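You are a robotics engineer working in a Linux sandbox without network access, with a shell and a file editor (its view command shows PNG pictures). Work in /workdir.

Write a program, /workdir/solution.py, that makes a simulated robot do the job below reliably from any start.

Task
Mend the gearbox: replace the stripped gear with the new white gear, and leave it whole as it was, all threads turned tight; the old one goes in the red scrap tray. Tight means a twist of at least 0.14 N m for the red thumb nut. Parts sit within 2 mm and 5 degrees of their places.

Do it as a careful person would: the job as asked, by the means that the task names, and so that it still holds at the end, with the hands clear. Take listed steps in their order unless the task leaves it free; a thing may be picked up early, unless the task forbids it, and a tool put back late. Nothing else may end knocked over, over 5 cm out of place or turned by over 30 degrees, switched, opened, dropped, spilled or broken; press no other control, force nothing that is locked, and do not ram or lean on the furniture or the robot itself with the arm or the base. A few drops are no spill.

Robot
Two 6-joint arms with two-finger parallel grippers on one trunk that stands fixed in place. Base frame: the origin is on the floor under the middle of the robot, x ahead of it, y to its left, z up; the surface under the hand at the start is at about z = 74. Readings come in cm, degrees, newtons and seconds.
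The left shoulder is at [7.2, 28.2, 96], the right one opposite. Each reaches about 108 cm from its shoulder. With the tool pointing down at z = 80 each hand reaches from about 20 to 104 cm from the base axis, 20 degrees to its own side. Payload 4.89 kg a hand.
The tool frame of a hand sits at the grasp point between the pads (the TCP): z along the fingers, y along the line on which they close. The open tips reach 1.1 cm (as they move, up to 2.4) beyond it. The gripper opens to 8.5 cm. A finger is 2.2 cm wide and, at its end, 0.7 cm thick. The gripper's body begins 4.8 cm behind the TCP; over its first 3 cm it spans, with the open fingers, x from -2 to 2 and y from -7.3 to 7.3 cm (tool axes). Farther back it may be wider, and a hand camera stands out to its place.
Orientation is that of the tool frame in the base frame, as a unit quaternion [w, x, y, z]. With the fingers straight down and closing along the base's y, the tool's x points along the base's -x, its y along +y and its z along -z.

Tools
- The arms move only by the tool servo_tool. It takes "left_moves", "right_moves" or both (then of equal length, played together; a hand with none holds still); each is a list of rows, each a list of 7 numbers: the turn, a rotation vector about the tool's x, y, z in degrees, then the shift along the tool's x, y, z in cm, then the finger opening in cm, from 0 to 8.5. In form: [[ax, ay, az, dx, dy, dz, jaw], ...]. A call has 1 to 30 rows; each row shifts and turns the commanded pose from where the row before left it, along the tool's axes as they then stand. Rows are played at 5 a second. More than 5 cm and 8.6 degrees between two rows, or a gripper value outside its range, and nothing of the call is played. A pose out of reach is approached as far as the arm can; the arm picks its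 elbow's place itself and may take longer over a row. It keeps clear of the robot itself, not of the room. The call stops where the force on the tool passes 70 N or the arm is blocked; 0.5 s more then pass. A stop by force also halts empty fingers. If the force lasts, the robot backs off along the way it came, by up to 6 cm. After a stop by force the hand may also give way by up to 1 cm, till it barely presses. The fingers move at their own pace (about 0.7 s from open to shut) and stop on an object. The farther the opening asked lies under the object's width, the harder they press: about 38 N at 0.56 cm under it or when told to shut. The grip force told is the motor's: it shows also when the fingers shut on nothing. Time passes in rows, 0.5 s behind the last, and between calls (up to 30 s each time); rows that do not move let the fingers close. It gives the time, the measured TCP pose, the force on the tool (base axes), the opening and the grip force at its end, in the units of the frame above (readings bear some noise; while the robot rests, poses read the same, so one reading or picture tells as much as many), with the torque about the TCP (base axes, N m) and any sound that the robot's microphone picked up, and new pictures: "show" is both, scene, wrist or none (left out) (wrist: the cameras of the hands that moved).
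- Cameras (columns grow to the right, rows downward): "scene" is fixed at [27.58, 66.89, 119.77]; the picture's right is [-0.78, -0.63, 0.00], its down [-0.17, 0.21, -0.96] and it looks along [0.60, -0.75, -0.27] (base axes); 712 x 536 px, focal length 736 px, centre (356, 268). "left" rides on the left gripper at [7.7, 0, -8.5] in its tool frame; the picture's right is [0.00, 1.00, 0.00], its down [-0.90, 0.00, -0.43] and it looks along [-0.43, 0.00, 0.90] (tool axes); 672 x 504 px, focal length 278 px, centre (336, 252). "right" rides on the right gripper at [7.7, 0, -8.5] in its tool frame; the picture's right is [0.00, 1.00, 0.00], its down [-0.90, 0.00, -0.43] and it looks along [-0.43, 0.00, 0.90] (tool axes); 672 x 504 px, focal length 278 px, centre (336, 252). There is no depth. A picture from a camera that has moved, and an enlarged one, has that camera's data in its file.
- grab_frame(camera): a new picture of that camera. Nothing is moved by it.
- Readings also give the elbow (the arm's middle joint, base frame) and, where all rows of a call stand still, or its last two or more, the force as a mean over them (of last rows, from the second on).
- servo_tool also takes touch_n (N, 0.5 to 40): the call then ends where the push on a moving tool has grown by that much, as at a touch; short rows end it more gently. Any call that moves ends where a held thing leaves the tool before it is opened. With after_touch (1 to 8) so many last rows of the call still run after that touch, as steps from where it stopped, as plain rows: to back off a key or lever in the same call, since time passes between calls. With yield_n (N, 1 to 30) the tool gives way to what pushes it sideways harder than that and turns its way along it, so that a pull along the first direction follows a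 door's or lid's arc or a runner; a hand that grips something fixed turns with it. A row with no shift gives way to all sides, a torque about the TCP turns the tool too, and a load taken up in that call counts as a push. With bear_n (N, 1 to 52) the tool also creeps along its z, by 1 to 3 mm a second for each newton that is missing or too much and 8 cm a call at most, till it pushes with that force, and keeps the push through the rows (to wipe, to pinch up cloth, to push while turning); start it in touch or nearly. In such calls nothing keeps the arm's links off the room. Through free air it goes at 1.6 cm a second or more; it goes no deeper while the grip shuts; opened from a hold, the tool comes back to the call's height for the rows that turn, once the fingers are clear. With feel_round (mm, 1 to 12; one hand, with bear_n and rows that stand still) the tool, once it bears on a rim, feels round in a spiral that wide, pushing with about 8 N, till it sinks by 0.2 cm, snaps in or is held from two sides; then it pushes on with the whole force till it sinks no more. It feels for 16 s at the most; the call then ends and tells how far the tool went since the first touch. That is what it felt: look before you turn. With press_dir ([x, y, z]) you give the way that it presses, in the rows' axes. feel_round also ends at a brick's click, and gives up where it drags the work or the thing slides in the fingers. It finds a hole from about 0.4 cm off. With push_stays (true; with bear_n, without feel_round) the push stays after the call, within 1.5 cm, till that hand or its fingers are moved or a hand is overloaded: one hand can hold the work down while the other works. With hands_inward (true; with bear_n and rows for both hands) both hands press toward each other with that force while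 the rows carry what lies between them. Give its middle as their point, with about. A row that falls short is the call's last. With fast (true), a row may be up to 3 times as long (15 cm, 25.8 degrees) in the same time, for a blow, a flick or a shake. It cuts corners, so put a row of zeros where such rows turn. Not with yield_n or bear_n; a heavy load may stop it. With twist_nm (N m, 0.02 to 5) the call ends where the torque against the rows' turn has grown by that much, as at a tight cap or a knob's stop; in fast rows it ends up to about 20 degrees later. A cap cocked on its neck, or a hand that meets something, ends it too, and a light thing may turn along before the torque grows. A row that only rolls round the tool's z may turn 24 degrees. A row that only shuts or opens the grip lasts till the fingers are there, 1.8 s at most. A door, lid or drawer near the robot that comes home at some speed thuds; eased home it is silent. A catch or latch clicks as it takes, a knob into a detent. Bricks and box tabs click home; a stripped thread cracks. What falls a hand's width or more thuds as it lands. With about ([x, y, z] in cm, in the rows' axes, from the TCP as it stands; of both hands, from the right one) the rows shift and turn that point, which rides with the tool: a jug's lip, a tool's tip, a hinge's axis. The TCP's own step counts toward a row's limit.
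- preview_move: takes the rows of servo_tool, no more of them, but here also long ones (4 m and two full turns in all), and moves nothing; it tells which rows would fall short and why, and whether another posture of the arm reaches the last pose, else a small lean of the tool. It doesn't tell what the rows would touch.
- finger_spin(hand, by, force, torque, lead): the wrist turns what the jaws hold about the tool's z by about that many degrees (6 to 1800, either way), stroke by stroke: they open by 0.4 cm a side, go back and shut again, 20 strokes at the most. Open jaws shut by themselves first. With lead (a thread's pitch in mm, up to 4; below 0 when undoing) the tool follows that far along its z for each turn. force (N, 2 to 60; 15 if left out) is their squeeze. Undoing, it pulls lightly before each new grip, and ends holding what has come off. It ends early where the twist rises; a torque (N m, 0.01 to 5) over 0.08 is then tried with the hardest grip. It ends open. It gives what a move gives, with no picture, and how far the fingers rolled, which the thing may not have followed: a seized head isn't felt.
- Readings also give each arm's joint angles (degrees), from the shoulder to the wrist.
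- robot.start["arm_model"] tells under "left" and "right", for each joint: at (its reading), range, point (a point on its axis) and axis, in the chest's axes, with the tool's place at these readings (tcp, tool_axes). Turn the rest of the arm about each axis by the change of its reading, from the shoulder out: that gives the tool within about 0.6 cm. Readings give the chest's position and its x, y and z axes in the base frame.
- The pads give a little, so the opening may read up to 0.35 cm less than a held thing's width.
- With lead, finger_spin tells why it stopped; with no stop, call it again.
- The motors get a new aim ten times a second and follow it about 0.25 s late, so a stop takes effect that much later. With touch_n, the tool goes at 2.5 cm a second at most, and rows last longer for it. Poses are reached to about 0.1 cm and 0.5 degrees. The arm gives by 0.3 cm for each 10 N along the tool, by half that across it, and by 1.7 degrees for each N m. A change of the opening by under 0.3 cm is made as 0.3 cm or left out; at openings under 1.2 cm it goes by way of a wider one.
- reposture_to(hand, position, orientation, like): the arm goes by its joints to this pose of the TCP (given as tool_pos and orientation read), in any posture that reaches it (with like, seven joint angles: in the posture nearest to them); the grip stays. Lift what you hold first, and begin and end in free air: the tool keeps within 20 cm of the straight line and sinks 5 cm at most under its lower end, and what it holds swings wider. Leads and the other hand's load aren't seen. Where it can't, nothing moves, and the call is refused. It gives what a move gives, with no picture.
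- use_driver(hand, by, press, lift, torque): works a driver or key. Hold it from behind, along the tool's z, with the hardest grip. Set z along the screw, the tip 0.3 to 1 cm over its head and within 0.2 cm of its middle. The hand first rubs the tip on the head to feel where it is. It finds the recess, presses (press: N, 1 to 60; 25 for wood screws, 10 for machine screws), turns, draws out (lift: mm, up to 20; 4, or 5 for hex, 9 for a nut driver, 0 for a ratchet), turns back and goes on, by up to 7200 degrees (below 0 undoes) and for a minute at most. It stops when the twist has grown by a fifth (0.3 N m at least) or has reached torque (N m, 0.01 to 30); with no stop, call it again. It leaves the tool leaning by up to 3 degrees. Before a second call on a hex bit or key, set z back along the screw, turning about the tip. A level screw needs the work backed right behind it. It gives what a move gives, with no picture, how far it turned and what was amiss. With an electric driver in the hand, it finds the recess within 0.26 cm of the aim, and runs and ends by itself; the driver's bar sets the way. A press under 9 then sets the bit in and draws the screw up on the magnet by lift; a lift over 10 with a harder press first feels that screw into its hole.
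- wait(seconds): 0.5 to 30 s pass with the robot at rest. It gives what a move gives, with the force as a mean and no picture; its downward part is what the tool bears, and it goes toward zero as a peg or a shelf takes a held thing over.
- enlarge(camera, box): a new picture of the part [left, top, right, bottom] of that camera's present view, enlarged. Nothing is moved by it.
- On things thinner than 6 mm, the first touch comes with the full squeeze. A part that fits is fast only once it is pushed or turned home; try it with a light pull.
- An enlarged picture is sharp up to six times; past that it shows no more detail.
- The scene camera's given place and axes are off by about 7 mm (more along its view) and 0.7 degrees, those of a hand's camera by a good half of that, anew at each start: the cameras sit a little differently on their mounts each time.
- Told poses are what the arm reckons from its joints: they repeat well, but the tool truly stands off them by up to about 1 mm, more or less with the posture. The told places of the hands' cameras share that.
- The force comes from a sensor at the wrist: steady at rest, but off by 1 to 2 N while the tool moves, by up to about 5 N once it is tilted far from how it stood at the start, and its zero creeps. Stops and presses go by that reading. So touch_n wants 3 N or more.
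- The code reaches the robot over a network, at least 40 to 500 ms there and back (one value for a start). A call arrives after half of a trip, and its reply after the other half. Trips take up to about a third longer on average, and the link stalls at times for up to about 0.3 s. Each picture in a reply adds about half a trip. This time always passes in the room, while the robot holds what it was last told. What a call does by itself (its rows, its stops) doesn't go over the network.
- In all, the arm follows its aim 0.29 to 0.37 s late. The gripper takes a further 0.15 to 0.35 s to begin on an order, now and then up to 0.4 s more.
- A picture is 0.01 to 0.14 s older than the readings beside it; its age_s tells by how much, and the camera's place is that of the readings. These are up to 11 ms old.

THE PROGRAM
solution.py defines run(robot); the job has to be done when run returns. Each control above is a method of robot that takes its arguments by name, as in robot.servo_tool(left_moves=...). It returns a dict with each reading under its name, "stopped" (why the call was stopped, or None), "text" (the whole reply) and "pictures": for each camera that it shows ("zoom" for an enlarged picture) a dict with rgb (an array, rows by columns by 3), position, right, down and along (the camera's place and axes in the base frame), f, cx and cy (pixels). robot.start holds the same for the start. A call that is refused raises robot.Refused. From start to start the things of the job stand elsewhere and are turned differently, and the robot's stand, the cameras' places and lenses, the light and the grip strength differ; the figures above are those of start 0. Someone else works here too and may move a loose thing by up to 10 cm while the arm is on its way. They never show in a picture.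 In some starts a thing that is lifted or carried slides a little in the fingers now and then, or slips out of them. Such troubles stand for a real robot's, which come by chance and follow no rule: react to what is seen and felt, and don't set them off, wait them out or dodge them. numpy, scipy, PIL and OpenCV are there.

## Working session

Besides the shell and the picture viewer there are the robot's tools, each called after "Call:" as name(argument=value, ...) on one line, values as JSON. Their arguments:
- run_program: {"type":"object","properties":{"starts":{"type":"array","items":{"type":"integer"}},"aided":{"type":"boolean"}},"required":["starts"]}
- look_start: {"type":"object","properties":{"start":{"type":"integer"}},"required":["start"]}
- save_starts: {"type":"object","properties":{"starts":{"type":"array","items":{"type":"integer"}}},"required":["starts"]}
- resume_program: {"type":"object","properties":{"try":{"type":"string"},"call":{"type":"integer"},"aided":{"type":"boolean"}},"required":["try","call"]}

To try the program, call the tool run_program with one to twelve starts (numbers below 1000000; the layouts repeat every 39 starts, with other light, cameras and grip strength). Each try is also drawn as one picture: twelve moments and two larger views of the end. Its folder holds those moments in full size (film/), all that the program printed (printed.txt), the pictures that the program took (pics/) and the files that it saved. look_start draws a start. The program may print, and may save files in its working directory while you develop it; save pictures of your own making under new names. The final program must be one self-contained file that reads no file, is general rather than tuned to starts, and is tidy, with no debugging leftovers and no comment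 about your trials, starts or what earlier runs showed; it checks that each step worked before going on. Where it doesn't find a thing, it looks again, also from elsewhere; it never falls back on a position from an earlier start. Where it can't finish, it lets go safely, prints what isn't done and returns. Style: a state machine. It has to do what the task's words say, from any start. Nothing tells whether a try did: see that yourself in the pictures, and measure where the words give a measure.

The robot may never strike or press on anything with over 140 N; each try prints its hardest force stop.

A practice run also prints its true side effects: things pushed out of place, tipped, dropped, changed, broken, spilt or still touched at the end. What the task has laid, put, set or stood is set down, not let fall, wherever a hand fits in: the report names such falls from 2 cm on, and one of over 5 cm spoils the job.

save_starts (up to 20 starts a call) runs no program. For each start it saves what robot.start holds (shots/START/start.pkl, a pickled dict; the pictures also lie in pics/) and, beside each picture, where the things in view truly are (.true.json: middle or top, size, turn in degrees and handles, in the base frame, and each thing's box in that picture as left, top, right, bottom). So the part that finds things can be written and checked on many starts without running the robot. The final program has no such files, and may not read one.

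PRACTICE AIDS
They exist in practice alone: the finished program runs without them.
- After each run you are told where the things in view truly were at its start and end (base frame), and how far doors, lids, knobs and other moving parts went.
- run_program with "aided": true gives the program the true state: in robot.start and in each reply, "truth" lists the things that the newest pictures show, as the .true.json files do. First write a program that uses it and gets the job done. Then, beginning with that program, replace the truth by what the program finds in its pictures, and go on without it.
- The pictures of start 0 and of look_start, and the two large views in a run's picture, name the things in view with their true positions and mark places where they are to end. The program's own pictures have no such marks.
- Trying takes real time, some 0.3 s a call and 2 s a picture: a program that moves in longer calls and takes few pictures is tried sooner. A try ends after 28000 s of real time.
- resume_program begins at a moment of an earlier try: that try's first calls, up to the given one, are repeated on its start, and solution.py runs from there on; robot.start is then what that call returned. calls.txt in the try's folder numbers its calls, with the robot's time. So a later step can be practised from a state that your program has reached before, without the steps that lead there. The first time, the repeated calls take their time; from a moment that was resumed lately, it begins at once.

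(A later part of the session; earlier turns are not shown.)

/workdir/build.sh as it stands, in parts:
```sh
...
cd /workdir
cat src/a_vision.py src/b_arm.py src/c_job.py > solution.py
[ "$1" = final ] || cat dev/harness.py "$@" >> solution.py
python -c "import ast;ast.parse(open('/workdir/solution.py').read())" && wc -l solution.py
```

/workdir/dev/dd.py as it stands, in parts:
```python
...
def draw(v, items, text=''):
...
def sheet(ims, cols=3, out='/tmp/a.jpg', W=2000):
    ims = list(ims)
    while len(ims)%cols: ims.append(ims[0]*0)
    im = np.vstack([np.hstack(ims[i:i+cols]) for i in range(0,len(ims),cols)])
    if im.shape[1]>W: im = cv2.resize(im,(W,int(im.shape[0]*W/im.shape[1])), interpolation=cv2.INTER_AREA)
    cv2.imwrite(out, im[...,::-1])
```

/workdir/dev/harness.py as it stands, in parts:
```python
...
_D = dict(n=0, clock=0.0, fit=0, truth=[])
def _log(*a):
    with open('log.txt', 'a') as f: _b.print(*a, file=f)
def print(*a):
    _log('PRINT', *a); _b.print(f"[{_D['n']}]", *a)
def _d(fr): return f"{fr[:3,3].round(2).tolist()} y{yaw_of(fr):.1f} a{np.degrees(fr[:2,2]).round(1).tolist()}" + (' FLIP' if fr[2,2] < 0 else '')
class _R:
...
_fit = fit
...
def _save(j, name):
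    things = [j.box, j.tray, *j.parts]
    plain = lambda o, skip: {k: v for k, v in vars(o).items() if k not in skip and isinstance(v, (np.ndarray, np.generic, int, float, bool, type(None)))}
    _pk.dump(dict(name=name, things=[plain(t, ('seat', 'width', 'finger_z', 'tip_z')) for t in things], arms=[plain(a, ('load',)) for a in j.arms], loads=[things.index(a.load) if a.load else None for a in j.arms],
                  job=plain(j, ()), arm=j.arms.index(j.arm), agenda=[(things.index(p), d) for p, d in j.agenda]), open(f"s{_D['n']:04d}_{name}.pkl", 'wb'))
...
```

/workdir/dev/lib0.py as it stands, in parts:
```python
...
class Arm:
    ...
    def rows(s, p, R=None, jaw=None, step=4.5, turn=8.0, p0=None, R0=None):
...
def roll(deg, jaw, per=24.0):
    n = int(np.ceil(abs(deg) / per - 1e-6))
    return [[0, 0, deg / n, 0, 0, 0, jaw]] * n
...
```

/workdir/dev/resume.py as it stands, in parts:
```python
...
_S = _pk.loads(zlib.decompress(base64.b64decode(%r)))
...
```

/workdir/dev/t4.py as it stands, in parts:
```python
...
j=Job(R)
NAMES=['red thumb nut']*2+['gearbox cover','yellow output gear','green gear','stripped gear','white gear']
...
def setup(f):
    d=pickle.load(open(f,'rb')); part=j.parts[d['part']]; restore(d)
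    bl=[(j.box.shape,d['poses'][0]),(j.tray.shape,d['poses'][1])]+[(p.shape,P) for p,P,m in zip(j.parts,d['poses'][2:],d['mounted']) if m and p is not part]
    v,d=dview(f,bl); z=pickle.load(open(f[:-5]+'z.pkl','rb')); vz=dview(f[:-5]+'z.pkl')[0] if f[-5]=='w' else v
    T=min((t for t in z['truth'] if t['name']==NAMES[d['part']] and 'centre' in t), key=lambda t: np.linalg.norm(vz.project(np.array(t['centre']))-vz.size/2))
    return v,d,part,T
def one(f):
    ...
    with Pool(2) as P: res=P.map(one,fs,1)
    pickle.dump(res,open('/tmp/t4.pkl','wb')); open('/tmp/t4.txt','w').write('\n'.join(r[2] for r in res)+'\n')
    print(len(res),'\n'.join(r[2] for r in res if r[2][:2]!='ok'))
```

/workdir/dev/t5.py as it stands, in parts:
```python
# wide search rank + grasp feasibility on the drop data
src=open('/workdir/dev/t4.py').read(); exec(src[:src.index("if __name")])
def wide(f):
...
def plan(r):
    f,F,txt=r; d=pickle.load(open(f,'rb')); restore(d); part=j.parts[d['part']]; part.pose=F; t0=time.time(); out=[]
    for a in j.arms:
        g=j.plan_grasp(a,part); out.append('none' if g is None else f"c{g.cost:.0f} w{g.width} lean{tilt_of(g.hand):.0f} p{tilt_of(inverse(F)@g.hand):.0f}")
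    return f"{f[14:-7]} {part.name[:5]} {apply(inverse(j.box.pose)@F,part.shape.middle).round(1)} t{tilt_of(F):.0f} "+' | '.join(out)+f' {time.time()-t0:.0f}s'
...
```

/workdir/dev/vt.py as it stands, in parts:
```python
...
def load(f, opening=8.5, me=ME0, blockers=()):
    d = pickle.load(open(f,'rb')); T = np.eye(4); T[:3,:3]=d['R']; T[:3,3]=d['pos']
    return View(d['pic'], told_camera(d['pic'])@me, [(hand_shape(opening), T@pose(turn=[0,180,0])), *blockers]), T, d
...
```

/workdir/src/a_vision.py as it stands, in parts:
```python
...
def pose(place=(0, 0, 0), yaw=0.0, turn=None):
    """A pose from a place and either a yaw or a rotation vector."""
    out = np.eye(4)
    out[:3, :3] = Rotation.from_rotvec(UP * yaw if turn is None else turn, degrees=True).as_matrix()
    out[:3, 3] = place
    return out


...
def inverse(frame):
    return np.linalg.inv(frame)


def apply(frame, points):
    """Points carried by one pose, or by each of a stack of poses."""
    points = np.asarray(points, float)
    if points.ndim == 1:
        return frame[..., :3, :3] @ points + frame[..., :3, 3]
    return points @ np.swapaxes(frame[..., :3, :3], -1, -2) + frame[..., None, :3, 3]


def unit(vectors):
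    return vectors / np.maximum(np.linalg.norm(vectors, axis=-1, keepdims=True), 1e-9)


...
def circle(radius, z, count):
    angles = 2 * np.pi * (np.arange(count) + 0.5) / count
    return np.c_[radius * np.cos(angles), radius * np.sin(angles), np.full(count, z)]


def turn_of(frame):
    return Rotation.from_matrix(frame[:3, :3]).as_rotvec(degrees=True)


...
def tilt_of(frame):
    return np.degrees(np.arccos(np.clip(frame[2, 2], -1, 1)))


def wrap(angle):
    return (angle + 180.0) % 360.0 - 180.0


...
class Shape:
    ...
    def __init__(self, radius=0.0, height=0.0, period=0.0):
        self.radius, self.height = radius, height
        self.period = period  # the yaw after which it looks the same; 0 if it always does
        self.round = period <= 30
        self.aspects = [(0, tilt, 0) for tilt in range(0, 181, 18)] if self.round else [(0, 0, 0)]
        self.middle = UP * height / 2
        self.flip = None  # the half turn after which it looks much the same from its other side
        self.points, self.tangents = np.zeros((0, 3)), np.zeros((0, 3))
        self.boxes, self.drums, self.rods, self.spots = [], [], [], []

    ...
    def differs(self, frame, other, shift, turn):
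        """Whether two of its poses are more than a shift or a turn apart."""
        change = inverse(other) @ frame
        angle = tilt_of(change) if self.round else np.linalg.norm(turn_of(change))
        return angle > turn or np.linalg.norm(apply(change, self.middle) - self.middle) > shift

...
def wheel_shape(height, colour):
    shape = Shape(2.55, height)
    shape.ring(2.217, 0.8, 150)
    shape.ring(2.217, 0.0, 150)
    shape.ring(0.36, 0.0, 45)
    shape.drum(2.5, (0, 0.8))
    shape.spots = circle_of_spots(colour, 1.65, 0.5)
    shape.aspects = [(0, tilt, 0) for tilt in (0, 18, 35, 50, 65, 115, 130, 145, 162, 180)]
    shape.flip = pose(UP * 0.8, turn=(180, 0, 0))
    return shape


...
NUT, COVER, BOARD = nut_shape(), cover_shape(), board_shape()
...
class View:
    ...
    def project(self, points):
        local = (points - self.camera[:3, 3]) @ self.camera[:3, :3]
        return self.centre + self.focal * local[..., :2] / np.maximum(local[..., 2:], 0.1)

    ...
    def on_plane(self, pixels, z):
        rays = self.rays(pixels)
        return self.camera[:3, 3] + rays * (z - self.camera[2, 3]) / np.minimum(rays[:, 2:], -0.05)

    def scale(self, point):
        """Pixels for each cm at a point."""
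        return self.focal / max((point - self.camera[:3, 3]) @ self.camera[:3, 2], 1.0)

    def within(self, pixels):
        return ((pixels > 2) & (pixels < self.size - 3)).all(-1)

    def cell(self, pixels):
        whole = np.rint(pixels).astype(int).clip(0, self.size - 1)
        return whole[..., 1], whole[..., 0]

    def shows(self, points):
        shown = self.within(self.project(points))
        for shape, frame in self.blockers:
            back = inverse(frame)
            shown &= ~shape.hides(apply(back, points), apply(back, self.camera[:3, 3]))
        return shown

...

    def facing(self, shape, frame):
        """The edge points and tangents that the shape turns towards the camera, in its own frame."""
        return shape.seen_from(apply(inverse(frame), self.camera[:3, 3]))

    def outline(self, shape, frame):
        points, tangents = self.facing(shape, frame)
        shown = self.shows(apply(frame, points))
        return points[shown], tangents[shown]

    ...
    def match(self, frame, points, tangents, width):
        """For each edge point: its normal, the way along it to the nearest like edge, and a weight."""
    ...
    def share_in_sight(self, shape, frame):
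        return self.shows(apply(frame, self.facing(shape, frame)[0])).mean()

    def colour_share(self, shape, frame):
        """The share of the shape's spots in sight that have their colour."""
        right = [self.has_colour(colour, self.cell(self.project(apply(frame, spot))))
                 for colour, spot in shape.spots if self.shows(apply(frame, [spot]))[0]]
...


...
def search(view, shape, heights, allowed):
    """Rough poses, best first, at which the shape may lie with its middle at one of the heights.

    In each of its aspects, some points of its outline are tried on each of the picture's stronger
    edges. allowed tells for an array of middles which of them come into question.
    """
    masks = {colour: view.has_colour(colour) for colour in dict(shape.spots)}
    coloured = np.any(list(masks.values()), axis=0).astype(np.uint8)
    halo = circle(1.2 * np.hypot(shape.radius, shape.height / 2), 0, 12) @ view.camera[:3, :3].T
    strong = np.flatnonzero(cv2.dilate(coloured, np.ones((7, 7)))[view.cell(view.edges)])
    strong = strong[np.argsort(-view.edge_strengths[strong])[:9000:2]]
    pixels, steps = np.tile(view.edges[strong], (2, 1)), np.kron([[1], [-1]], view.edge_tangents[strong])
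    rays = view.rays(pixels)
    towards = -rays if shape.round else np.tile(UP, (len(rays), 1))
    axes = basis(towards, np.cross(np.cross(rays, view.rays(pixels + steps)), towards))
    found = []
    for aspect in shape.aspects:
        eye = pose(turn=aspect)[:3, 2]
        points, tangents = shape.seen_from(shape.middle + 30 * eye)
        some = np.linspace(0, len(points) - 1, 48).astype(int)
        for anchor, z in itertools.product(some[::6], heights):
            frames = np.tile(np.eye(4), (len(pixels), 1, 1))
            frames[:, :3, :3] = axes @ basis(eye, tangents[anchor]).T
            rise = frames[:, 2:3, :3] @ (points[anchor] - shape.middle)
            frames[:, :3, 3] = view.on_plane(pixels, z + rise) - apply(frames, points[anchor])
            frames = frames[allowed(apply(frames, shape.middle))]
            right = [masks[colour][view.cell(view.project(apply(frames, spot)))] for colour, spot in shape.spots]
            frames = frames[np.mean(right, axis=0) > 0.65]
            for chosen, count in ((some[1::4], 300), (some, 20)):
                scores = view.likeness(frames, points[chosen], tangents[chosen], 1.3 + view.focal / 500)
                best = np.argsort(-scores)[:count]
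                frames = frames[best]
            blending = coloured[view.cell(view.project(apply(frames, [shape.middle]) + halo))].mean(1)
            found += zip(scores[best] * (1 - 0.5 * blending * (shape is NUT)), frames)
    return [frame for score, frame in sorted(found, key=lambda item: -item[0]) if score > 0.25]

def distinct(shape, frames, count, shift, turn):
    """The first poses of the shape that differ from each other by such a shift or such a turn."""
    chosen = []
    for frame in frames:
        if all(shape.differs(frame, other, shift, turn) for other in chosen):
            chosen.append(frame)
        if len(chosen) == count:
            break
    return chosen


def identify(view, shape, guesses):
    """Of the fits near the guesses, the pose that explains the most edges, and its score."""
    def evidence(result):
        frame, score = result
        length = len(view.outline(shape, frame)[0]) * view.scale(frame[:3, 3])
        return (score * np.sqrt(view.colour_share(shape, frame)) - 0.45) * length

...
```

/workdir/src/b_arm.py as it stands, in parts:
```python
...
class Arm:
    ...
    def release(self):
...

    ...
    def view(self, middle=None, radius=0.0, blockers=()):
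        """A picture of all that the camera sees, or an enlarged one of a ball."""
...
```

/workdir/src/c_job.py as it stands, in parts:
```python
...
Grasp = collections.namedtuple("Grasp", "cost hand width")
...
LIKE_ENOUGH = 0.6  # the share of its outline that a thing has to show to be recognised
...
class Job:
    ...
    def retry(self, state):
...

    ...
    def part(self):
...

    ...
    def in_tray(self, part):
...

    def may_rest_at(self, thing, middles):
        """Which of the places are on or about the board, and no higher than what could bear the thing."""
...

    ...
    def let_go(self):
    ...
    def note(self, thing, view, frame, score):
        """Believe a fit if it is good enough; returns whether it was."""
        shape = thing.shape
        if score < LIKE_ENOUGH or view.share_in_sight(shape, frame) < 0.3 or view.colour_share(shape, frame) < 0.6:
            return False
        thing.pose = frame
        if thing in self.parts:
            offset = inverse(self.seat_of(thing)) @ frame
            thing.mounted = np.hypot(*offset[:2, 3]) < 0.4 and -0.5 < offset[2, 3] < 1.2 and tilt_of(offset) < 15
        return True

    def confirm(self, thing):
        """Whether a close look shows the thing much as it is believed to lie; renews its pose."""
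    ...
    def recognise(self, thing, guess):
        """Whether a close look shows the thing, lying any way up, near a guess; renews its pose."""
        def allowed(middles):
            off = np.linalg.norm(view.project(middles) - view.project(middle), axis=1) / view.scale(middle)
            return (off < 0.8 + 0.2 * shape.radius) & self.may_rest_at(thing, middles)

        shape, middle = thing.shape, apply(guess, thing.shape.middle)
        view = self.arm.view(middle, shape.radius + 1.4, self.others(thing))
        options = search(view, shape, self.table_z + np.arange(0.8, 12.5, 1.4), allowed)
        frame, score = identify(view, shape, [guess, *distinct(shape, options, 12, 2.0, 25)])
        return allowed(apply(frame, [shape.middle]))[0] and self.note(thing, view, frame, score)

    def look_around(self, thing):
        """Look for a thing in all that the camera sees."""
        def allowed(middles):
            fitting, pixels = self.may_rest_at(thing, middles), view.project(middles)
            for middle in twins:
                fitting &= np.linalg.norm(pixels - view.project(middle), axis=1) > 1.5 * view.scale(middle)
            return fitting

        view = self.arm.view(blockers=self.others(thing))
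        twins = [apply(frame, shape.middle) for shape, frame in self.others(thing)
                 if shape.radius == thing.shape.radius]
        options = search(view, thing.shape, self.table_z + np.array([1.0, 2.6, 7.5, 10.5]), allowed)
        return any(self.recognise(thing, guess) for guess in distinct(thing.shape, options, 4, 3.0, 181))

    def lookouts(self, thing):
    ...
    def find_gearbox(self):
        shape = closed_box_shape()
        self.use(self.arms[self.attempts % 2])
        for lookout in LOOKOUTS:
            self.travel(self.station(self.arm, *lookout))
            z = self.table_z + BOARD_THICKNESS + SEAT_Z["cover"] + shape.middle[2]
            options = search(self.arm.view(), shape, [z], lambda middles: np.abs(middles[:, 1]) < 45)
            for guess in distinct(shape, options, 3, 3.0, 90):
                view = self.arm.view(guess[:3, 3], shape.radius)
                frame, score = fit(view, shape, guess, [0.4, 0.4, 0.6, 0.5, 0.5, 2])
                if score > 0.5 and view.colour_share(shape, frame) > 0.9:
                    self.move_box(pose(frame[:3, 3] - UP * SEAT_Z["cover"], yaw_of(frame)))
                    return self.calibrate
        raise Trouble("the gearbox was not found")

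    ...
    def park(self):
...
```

View /tmp/a.jpg

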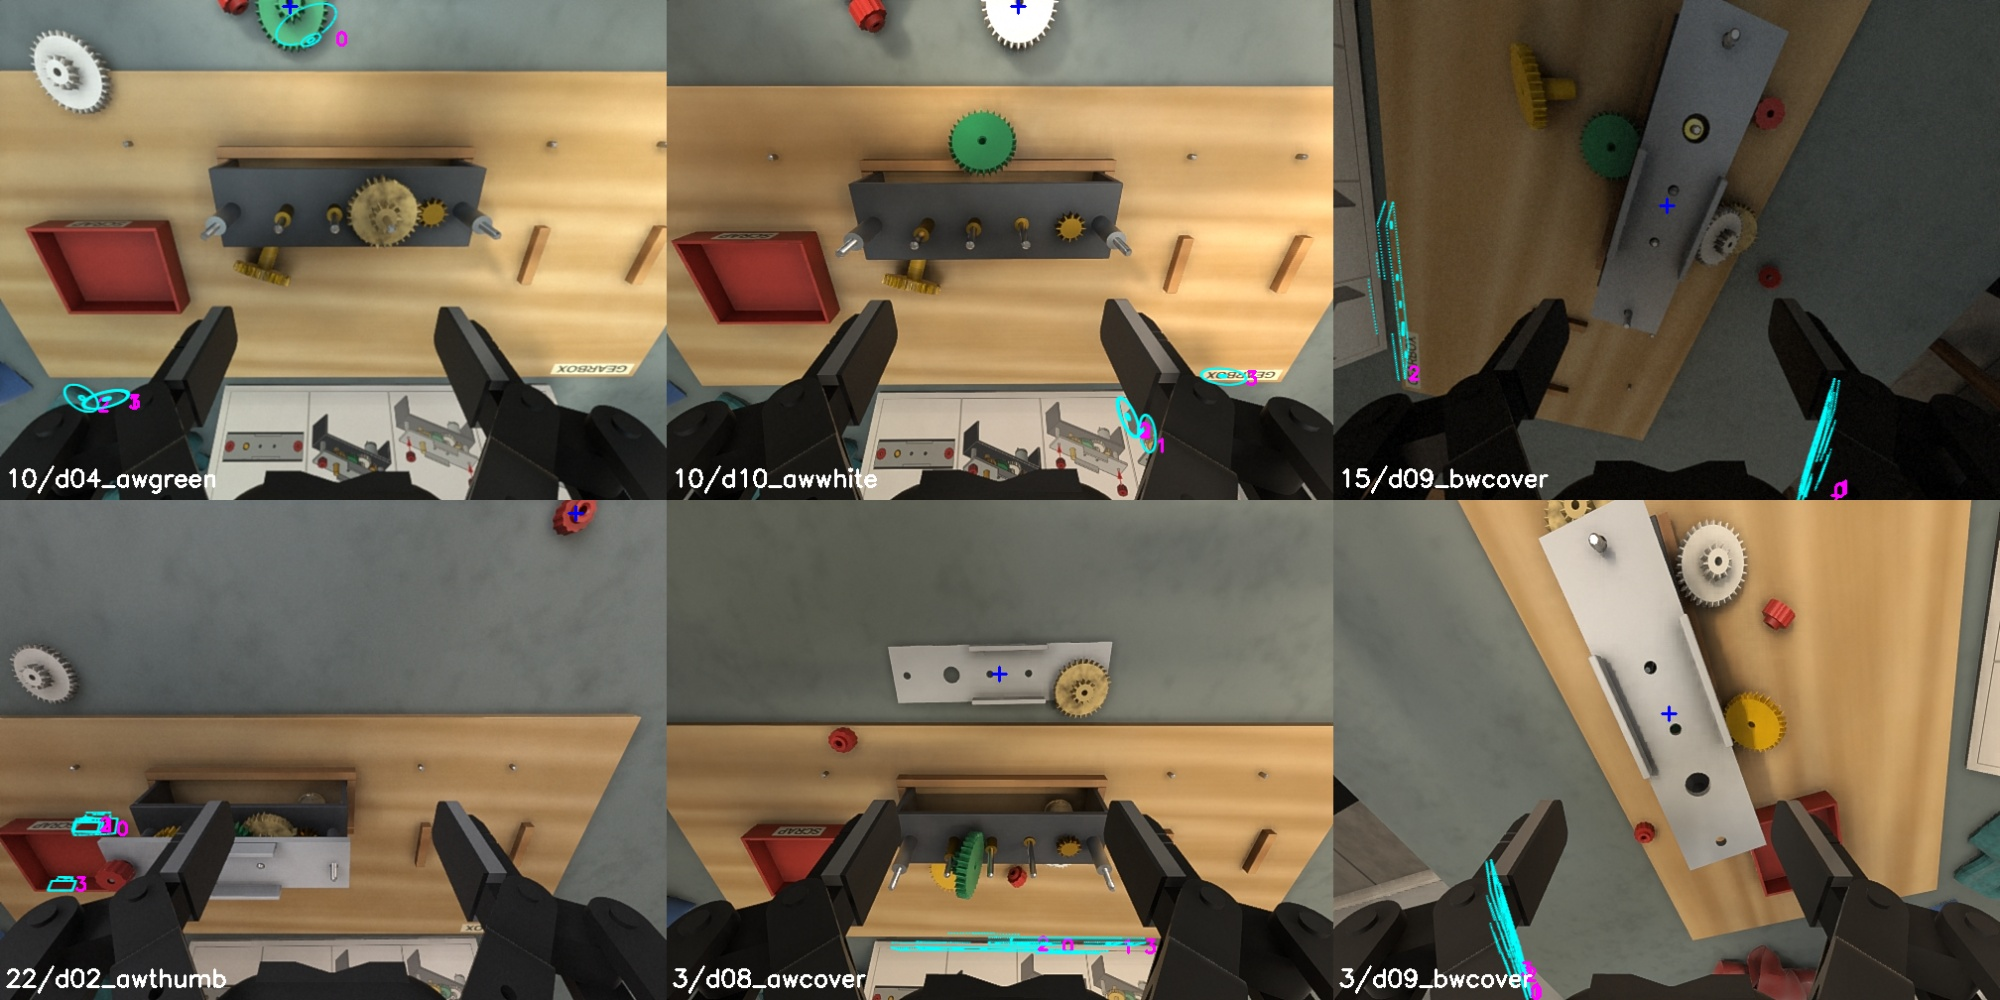

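```bash
cd /workdir && python - <<'EOF'
p='src/a_vision.py'; s=open(p).read()
def rep(a,b):
    global s
    assert s.count(a)==1,(s.count(a),a); s=s.replace(a,b)
rep("""    shape.aspects = [(0, tilt, 0) for tilt in (0, 18, 35, 50, 65, 115, 130, 145, 162, 180)]
""","")
rep("range(0, 181, 18)","range(0, 181, 15)")
rep("""    def facing(self, shape, frame):""","""    def tells(self, shape, frames):
        \"\"\"Whether the shape can be told at these poses: edge-on, flat things look like any straight edge.\"\"\"
        slant = (unit(frames[..., :3, 3] - self.camera[:3, 3]) * frames[..., :3, 2]).sum(-1)
        return (np.abs(slant) > 0.33) | (shape is NUT)

    def facing(self, shape, frame):""")
rep("""    strong = np.flatnonzero(cv2.dilate(coloured, np.ones((7, 7)))[view.cell(view.edges)])
""","""    in_sight = view.shows(view.on_plane(view.edges, max(heights)))
    strong = np.flatnonzero(cv2.dilate(coloured, np.ones((7, 7)))[view.cell(view.edges)] & in_sight)
""")
rep("""            frames = frames[allowed(apply(frames, shape.middle))]
""","""            frames = frames[allowed(apply(frames, shape.middle)) & view.tells(shape, frames)]
""")
rep('''def distinct(shape, frames, count, shift, turn):
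    """The first poses of the shape that differ from each other by such a shift or such a turn."""
    chosen = []
    for frame in frames:
        if all(shape.differs(frame, other, shift, turn) for other in chosen):''','''def distinct(frames, count, differ):
    """The first so many poses that differ from each other."""
    chosen = []
    for frame in frames:
        if all(differ(frame, other) for other in chosen):''')
rep("""        length = len(view.outline(shape, frame)[0]) * view.scale(frame[:3, 3])
""","""        length = len(view.outline(shape, frame)[0]) * view.scale(frame[:3, 3]) * view.tells(shape, frame)
""")
open(p,'w').write(s)
p='src/c_job.py'; s=open(p).read()
rep("""        frame, score = identify(view, shape, [guess, *distinct(shape, options, 12, 2.0, 25)])
        return allowed(apply(frame, [shape.middle]))[0] and self.note(thing, view, frame, score)
""","""        options = distinct(options, 12, lambda one, other: shape.differs(one, other, 2.0, 25))
        frame, score = identify(view, shape, [guess, *options])
        return allowed(apply(frame, [shape.middle]))[0] and self.note(thing, view, frame, score)
""")
rep("""        if score < LIKE_ENOUGH or view.share_in_sight(shape, frame) < 0.3 or view.colour_share(shape, frame) < 0.6:
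            return False
""","""        if (score < LIKE_ENOUGH or not view.tells(shape, frame) or view.share_in_sight(shape, frame) < 0.3
                or view.colour_share(shape, frame) < 0.6):
            return False
""")
rep("""            fitting, pixels = self.may_rest_at(thing, middles), view.project(middles)
            for middle in twins:
                fitting &= np.linalg.norm(pixels - view.project(middle), axis=1) > 1.5 * view.scale(middle)
            return fitting
""","""            return np.all([self.may_rest_at(thing, middles), *(view.apart(middles, twin) > 1.5 for twin in twins)], 0)
""")
rep("""        return any(self.recognise(thing, guess) for guess in distinct(thing.shape, options, 4, 3.0, 181))
""","""        options = distinct(options, 3, lambda one, other: view.apart(one[:3, 3], other[:3, 3]) > 2.5)
        return any(self.recognise(thing, guess) for guess in options)
""")
rep("""            off = np.linalg.norm(view.project(middles) - view.project(middle), axis=1) / view.scale(middle)
            return (off < 0.8 + 0.2 * shape.radius) & self.may_rest_at(thing, middles)
""","""            return (view.apart(middles, middle) < 0.8 + 0.2 * shape.radius) & self.may_rest_at(thing, middles)
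""")
rep("""distinct(shape, options, 3, 3.0, 90):""","""distinct(options, 3, lambda one, other: shape.differs(one, other, 3.0, 90)):""")
open(p,'w').write(s)
p='src/a_vision.py'; s=open(p).read()
rep("""    def within(self, pixels):""","""    def apart(self, points, point):
        \"\"\"How far points look to be from a point, in cm.\"\"\"
        return np.linalg.norm(self.project(points) - self.project(point), axis=-1) / self.scale(point)

    def within(self, pixels):""")
open(p,'w').write(s)
EOF
cat > dev/t6.py <<'EOF'
# false positives: look for other parts in each zoom
src=open('/workdir/dev/t4.py').read(); exec(src[:src.index("if __name")])
def fp(a):
    f,k=a; v,d,part,T=setup(f); other=j.parts[k]
    if other.shape is part.shape: return None
    other.pose=None; part.pose=None; j.arm.view=lambda *a,**k: v
    c=v.on_plane(v.size[None]/2+np.random.default_rng(k).normal(size=2)*(0 if k>4 else 90),76)[0]
    if not j.recognise(other,pose(c-other.shape.middle)): return None
    F=other.pose; p,t=v.outline(other.shape,F); sc=v.match(F,p,t,1)[2].mean()
    if any(t['name']==NAMES[k] and 'centre' in t and np.linalg.norm(t['centre']-apply(F,other.shape.middle))<0.7 for t in d['truth']): return None
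    return draw(v,[(other.shape,F)],f"{f[23:-4]} {other.name[:5]} s{sc:.2f} c{v.colour_share(other.shape,F):.1f}")
fs=sorted(glob.glob('/workdir/runs/012_*/d*_[ab]z.pkl'))[::int(sys.argv[1])]
with Pool(2) as P: res=[r for r in P.map(fp,[(f,k) for f in fs for k in (0,3,5,6)],1) if r is not None]
print(len(fs),len(res)); sheet(res[:16],4)
EOF
export OMP_NUM_THREADS=1 OPENBLAS_NUM_THREADS=1; time python dev/t5.py wide 1;  time python dev/t6.py 2
```

```text
[  4 126   0   1] 4
('10/d04_aw', 'green', -1, 1, 0, 1) ('10/d10_aw', 'white', -1, 1, 180, 2) ('12/d07_aw', 'cover', -1, 1, 161, 2) ('2/d04_aw', 'yello', -1, 1, 0, 1)
72 2
real	1m55.366s
user	3m46.373s
sys	0m1.377s

real	4m14.381s
user	8m19.797s
sys	0m1.056s
```

View /tmp/a.jpg

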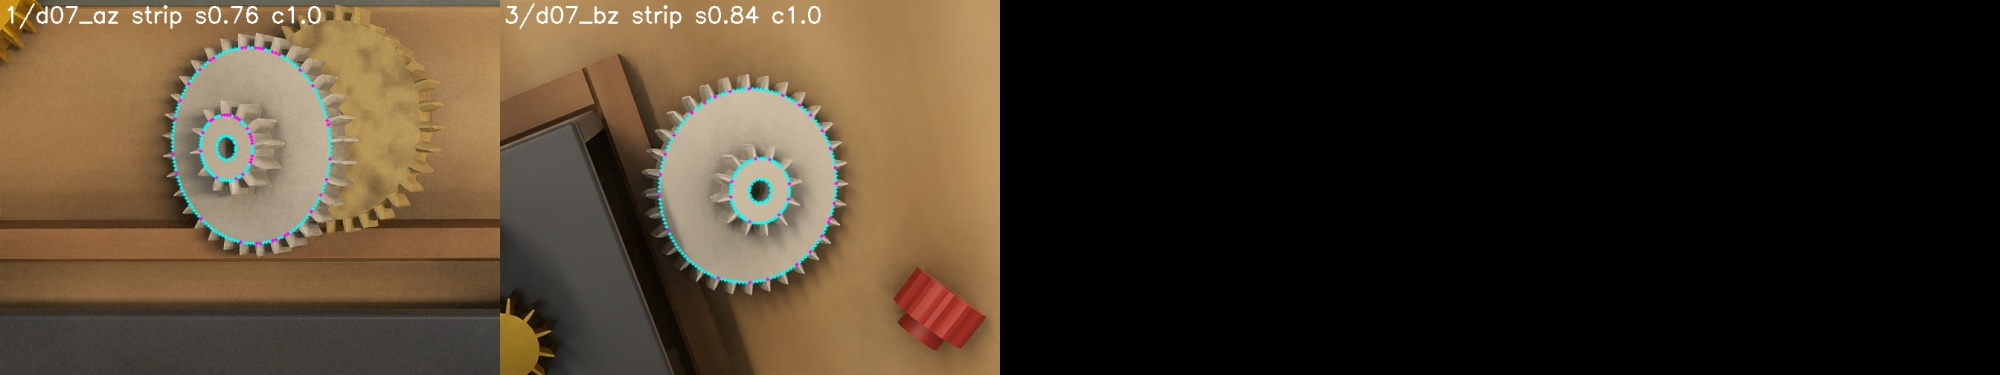

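```bash
cd /workdir && cat > dev/t7.py <<'EOF'
src=open('/workdir/dev/t4.py').read(); exec(src[:src.index("if __name")])
out={5:[],6:[]}
for f,F,txt in pickle.load(open('/tmp/t4.pkl','rb')):
    if txt[:2]!='ok' or not('strip' in txt or 'white' in txt): continue
    v,d,part,T=setup(f)
    z=0.8 if apply(inverse(F),v.camera[:3,3])[2]>0 else 0
    P=apply(F,circle(1.85,z,60)); ok=v.shows(P)
    h=v.hsv[v.cell(v.project(P))]; L=np.log(h[:,2]); r=np.abs(L-(np.roll(L,2)+np.roll(L,-2))/2)
    out[d['part']].append((np.median(h[ok,1]),np.median(r[ok])*100,np.median(h[ok,0])))
for k in out:
    a=np.array(out[k]); print(k); print(np.sort(a[:,0])); print(np.sort(a[:,1]).round(1))
EOF
python dev/t7.py
```

```text
5
[0.36 0.37 0.42 0.45 0.45 0.46 0.47 0.48 0.48 0.48 0.48 0.48 0.48 0.49 0.49 0.5  0.5  0.5 ]
[4.1 4.2 4.3 4.3 4.7 4.8 4.8 5.2 5.7 6.  6.4 6.5 7.2 7.4 8.2 8.2 8.4 8.7]
6
[0.   0.13 0.14 0.14 0.17 0.18 0.19 0.21 0.21 0.22]
[0.  0.2 0.2 0.5 0.6 0.6 0.8 0.9 1.1 1.2]
```

```bash
cd /workdir && cat > dev/ed.py <<'EOF'
class Ed:
    def __init__(s,p): s.p='/workdir/'+p; s.s=open(s.p).read()
    def __call__(s,a,b):
        assert s.s.count(a)==1,(s.s.count(a),a); s.s=s.s.replace(a,b); open(s.p,'w').write(s.s)
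A,B,C,H=(Ed(p) for p in ('src/a_vision.py','src/b_arm.py','src/c_job.py','dev/harness.py'))
EOF
python - <<'EOF'
exec(open('/workdir/dev/ed.py').read())
A('''        return np.mean(right or [0.0])
''','''        return np.mean(right or [0.0])

    def looks_worn(self, frame):
        """Whether the face of a gear at this pose is yellowed and blotchy."""
        points = apply(frame, circle(1.8, 0.8 * (apply(inverse(frame), self.camera[:3, 3])[2] > 0), 60))
        _, saturations, values = self.hsv[self.cell(self.project(points[self.shows(points)]))].T
        blotches = np.abs((np.roll(values, 2) + np.roll(values, -2)) / (2 * values + 1e-3) - 1)
        return len(values) > 0 and np.median(saturations) + 5 * np.median(blotches) > 0.42
''')
A('''    def differs(self, frame, other, shift, turn):
        """Whether two of its poses are more than a shift or a turn apart."""
        change = inverse(other) @ frame
        angle = tilt_of(change) if self.round else np.linalg.norm(turn_of(change))
        return angle > turn or np.linalg.norm(apply(change, self.middle) - self.middle) > shift
''','''    def differs(self, frame, other, shift, turn):
        return differ(frame @ pose(self.middle), other @ pose(self.middle), shift, turn, any_yaw=self.round)
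''')
A('''def wrap(angle):
    return (angle + 180.0) % 360.0 - 180.0
''','''def wrap(angle):
    return (angle + 180.0) % 360.0 - 180.0


def differ(frame, other, shift, turn, any_yaw=False):
    """Whether two poses are more than a shift or a turn apart."""
    change = inverse(other) @ frame
    angle = tilt_of(change) if any_yaw else np.linalg.norm(turn_of(change))
    return angle > turn or np.linalg.norm(change[:3, 3]) > shift
''')
A('''def distinct(frames, count, differ):
    """The first so many poses that differ from each other."""''','''def distinct(frames, count, unlike):
    """The first so many poses that are unlike each other."""''')
A("if all(differ(frame, other) for other in chosen):","if all(unlike(frame, other) for other in chosen):")
C("not COVER.differs(hand, failed, 1.5, 25)","not differ(hand, failed, 1.5, 25)")
C("not COVER.differs(self.plan.hand, meant.hand, 1.0, 16)","not differ(self.plan.hand, meant.hand, 1.0, 16)")
C('''            return False
        thing.pose = frame
''','''            return False
        if thing in (self.stripped, self.white) and view.looks_worn(frame) != (thing is self.stripped):
            return False
        thing.pose = frame
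''')
C('''        if self.arm.load and self.part.mounted:
            self.arm.release()
        if self.plan''','''        if self.plan''')
C('''        return self.retry(self.park if self.arm.load else self.locate)
''','''        return self.retry(self.park if self.arm.load and not self.part.mounted else self.locate)
''')
C('''        if not (self.part.mounted and self.confirm(self.part)):
''','''        if self.arm.load:
            self.let_go()
        if not (self.part.mounted and self.confirm(self.part)):
''')
C('''        if self.destination == "tray" and self.in_tray(part) and self.confirm(self.tray):
''','''        if self.destination == "tray" and self.in_tray(part):
''')
C('''        if self.arm.load:
            self.park()
        for arm''','''        if self.arm.load and self.part.mounted:
            self.let_go()
        elif self.arm.load:
            self.park()
        for arm''')
H('''def fit(view, shape, guess, spread, *a, **k):
    fr, sc = _fit(view, shape, guess, spread, *a, **k); _D['fit'] += 1
''','''_identify = identify
def identify(view, shape, guesses):
    _D['quiet'] = True; fr, sc = _identify(view, shape, guesses); _D['quiet'] = False
    return _keep(view, shape, guesses[0], None, (), fr, sc)
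def fit(view, shape, guess, spread, *a, **k):
    fr, sc = _fit(view, shape, guess, spread, *a, **k)
    return (fr, sc) if _D.get('quiet') else _keep(view, shape, guess, spread, a, fr, sc)
def _keep(view, shape, guess, spread, a, fr, sc):
    _D['fit'] += 1
''')
H("measure_grip inspect turn_over'","measure_grip inspect turn_over locate'")
H("""        if name not in ('find', 'measure_grip', 'torque_up'): _save(self, name)
""","""        if name not in ('find', 'measure_grip', 'torque_up'): _save(self, name); _D['state'] = name; _D['job'] = self
        if name == 'grasp': _log('    plan', round(self.plan.cost), self.plan.width, _d(self.plan.hand))
""")
H("job=plain(j, ()),","job=plain(j, ()), plan=j.plan and tuple(j.plan),")
R=Ed('dev/resume.py')
R("    j.find_gearbox = ","    j.plan = _S['plan'] and Grasp(*_S['plan'])\n    j.find_gearbox = ")
open('/workdir/dev/inject.py','w').write('''

# ======== practice only: open the fingers in mid-air now and then, to exercise the recovery
import os as _os
_rng = np.random.default_rng(int.from_bytes(_os.urandom(4), 'big')); _D['drops'] = 0
_ga = _R.__getattr__
def _getattr(s, name):
    call = _ga(s, name)
    def maybe(**kw):
        j = _D.get('job')
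        if name != 'servo_tool' or len(kw) > 1 or not j or not j.arm.load or j.part.mounted or _D['state'] not in ('lift', 'park', 'scrap', 'insert') or _D['drops'] >= 5: return call(**kw)
        (k, rows), = kw.items()
        if np.linalg.norm(np.array(rows)[:, 3:6].sum(0)) < 4 or _rng.random() > 0.1: return call(**kw)
        _D['drops'] += 1; print('DROP', j.part.name[:9], _D['state'])
        call(**{k: rows[:_rng.integers(1, max(2, len(rows) - 1))] + [[0] * 7, [0] * 6 + [min(8.5, j.arm.width + 3)]]})
        rep = dict(call(**{k: [[0] * 7]})); rep['stopped'] = 'left the tool'
        return rep
    return maybe
_R.__getattr__ = _getattr
''')
EOF
./build.sh; grep -n "left the tool\|left the" runs/011_start7/log.txt runs/011_start9/log.txt | cut -c1-260 | head
```

```text
1604 solution.py
runs/011_start7/log.txt:258:  192 471.1 r n7 [67.62, 17.94, 90.17] y90.0 a[-0.1, 0.2] F [-0.44, -0.1, 0.82] Tz -0.02 o 0.0 30.4 stopped in row 7 (right hand): the held thing left the tool; the commanded  {'heard': 'thud'}
runs/011_start7/log.txt:259:PRINT lift: the stripped gear left the fingers
runs/011_start7/log.txt:277:  203 492.7 r n3 [92.76, -17.63, 89.66] y-0.2 a[0.2, -0.0] F [-0.15, 0.15, 0.31] Tz 0.01 o 0.0 31.1 stopped in row 3 (right hand): the held thing left the tool; the commanded  {'heard': 'thud'}
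runs/011_start7/log.txt:278:PRINT scrap: the stripped gear left the fingers
runs/011_start9/log.txt:149:  119 290.6 l n8 [58.37, 3.73, 89.52] y89.5 a[0.5, 0.2] F [0.4, 0.3, 0.3] Tz 0.0 o 0.96 2.3 stopped in row 5 (left hand): the held thing left the tool; the commanded p 
runs/011_start9/log.txt:150:PRINT park: the cover left the fingers
runs/011_start9/log.txt:427:  311 618.0 l n7 [61.51, 11.78, 85.35] y89.7 a[0.1, 0.2] F [-0.1, 0.0, 0.1] Tz 0.03 o 0.0 32.0 stopped in row 4 (left hand): the held thing left the tool; the commanded p 
runs/011_start9/log.txt:428:PRINT lift: the thumb nut at the motor end left the fingers
```

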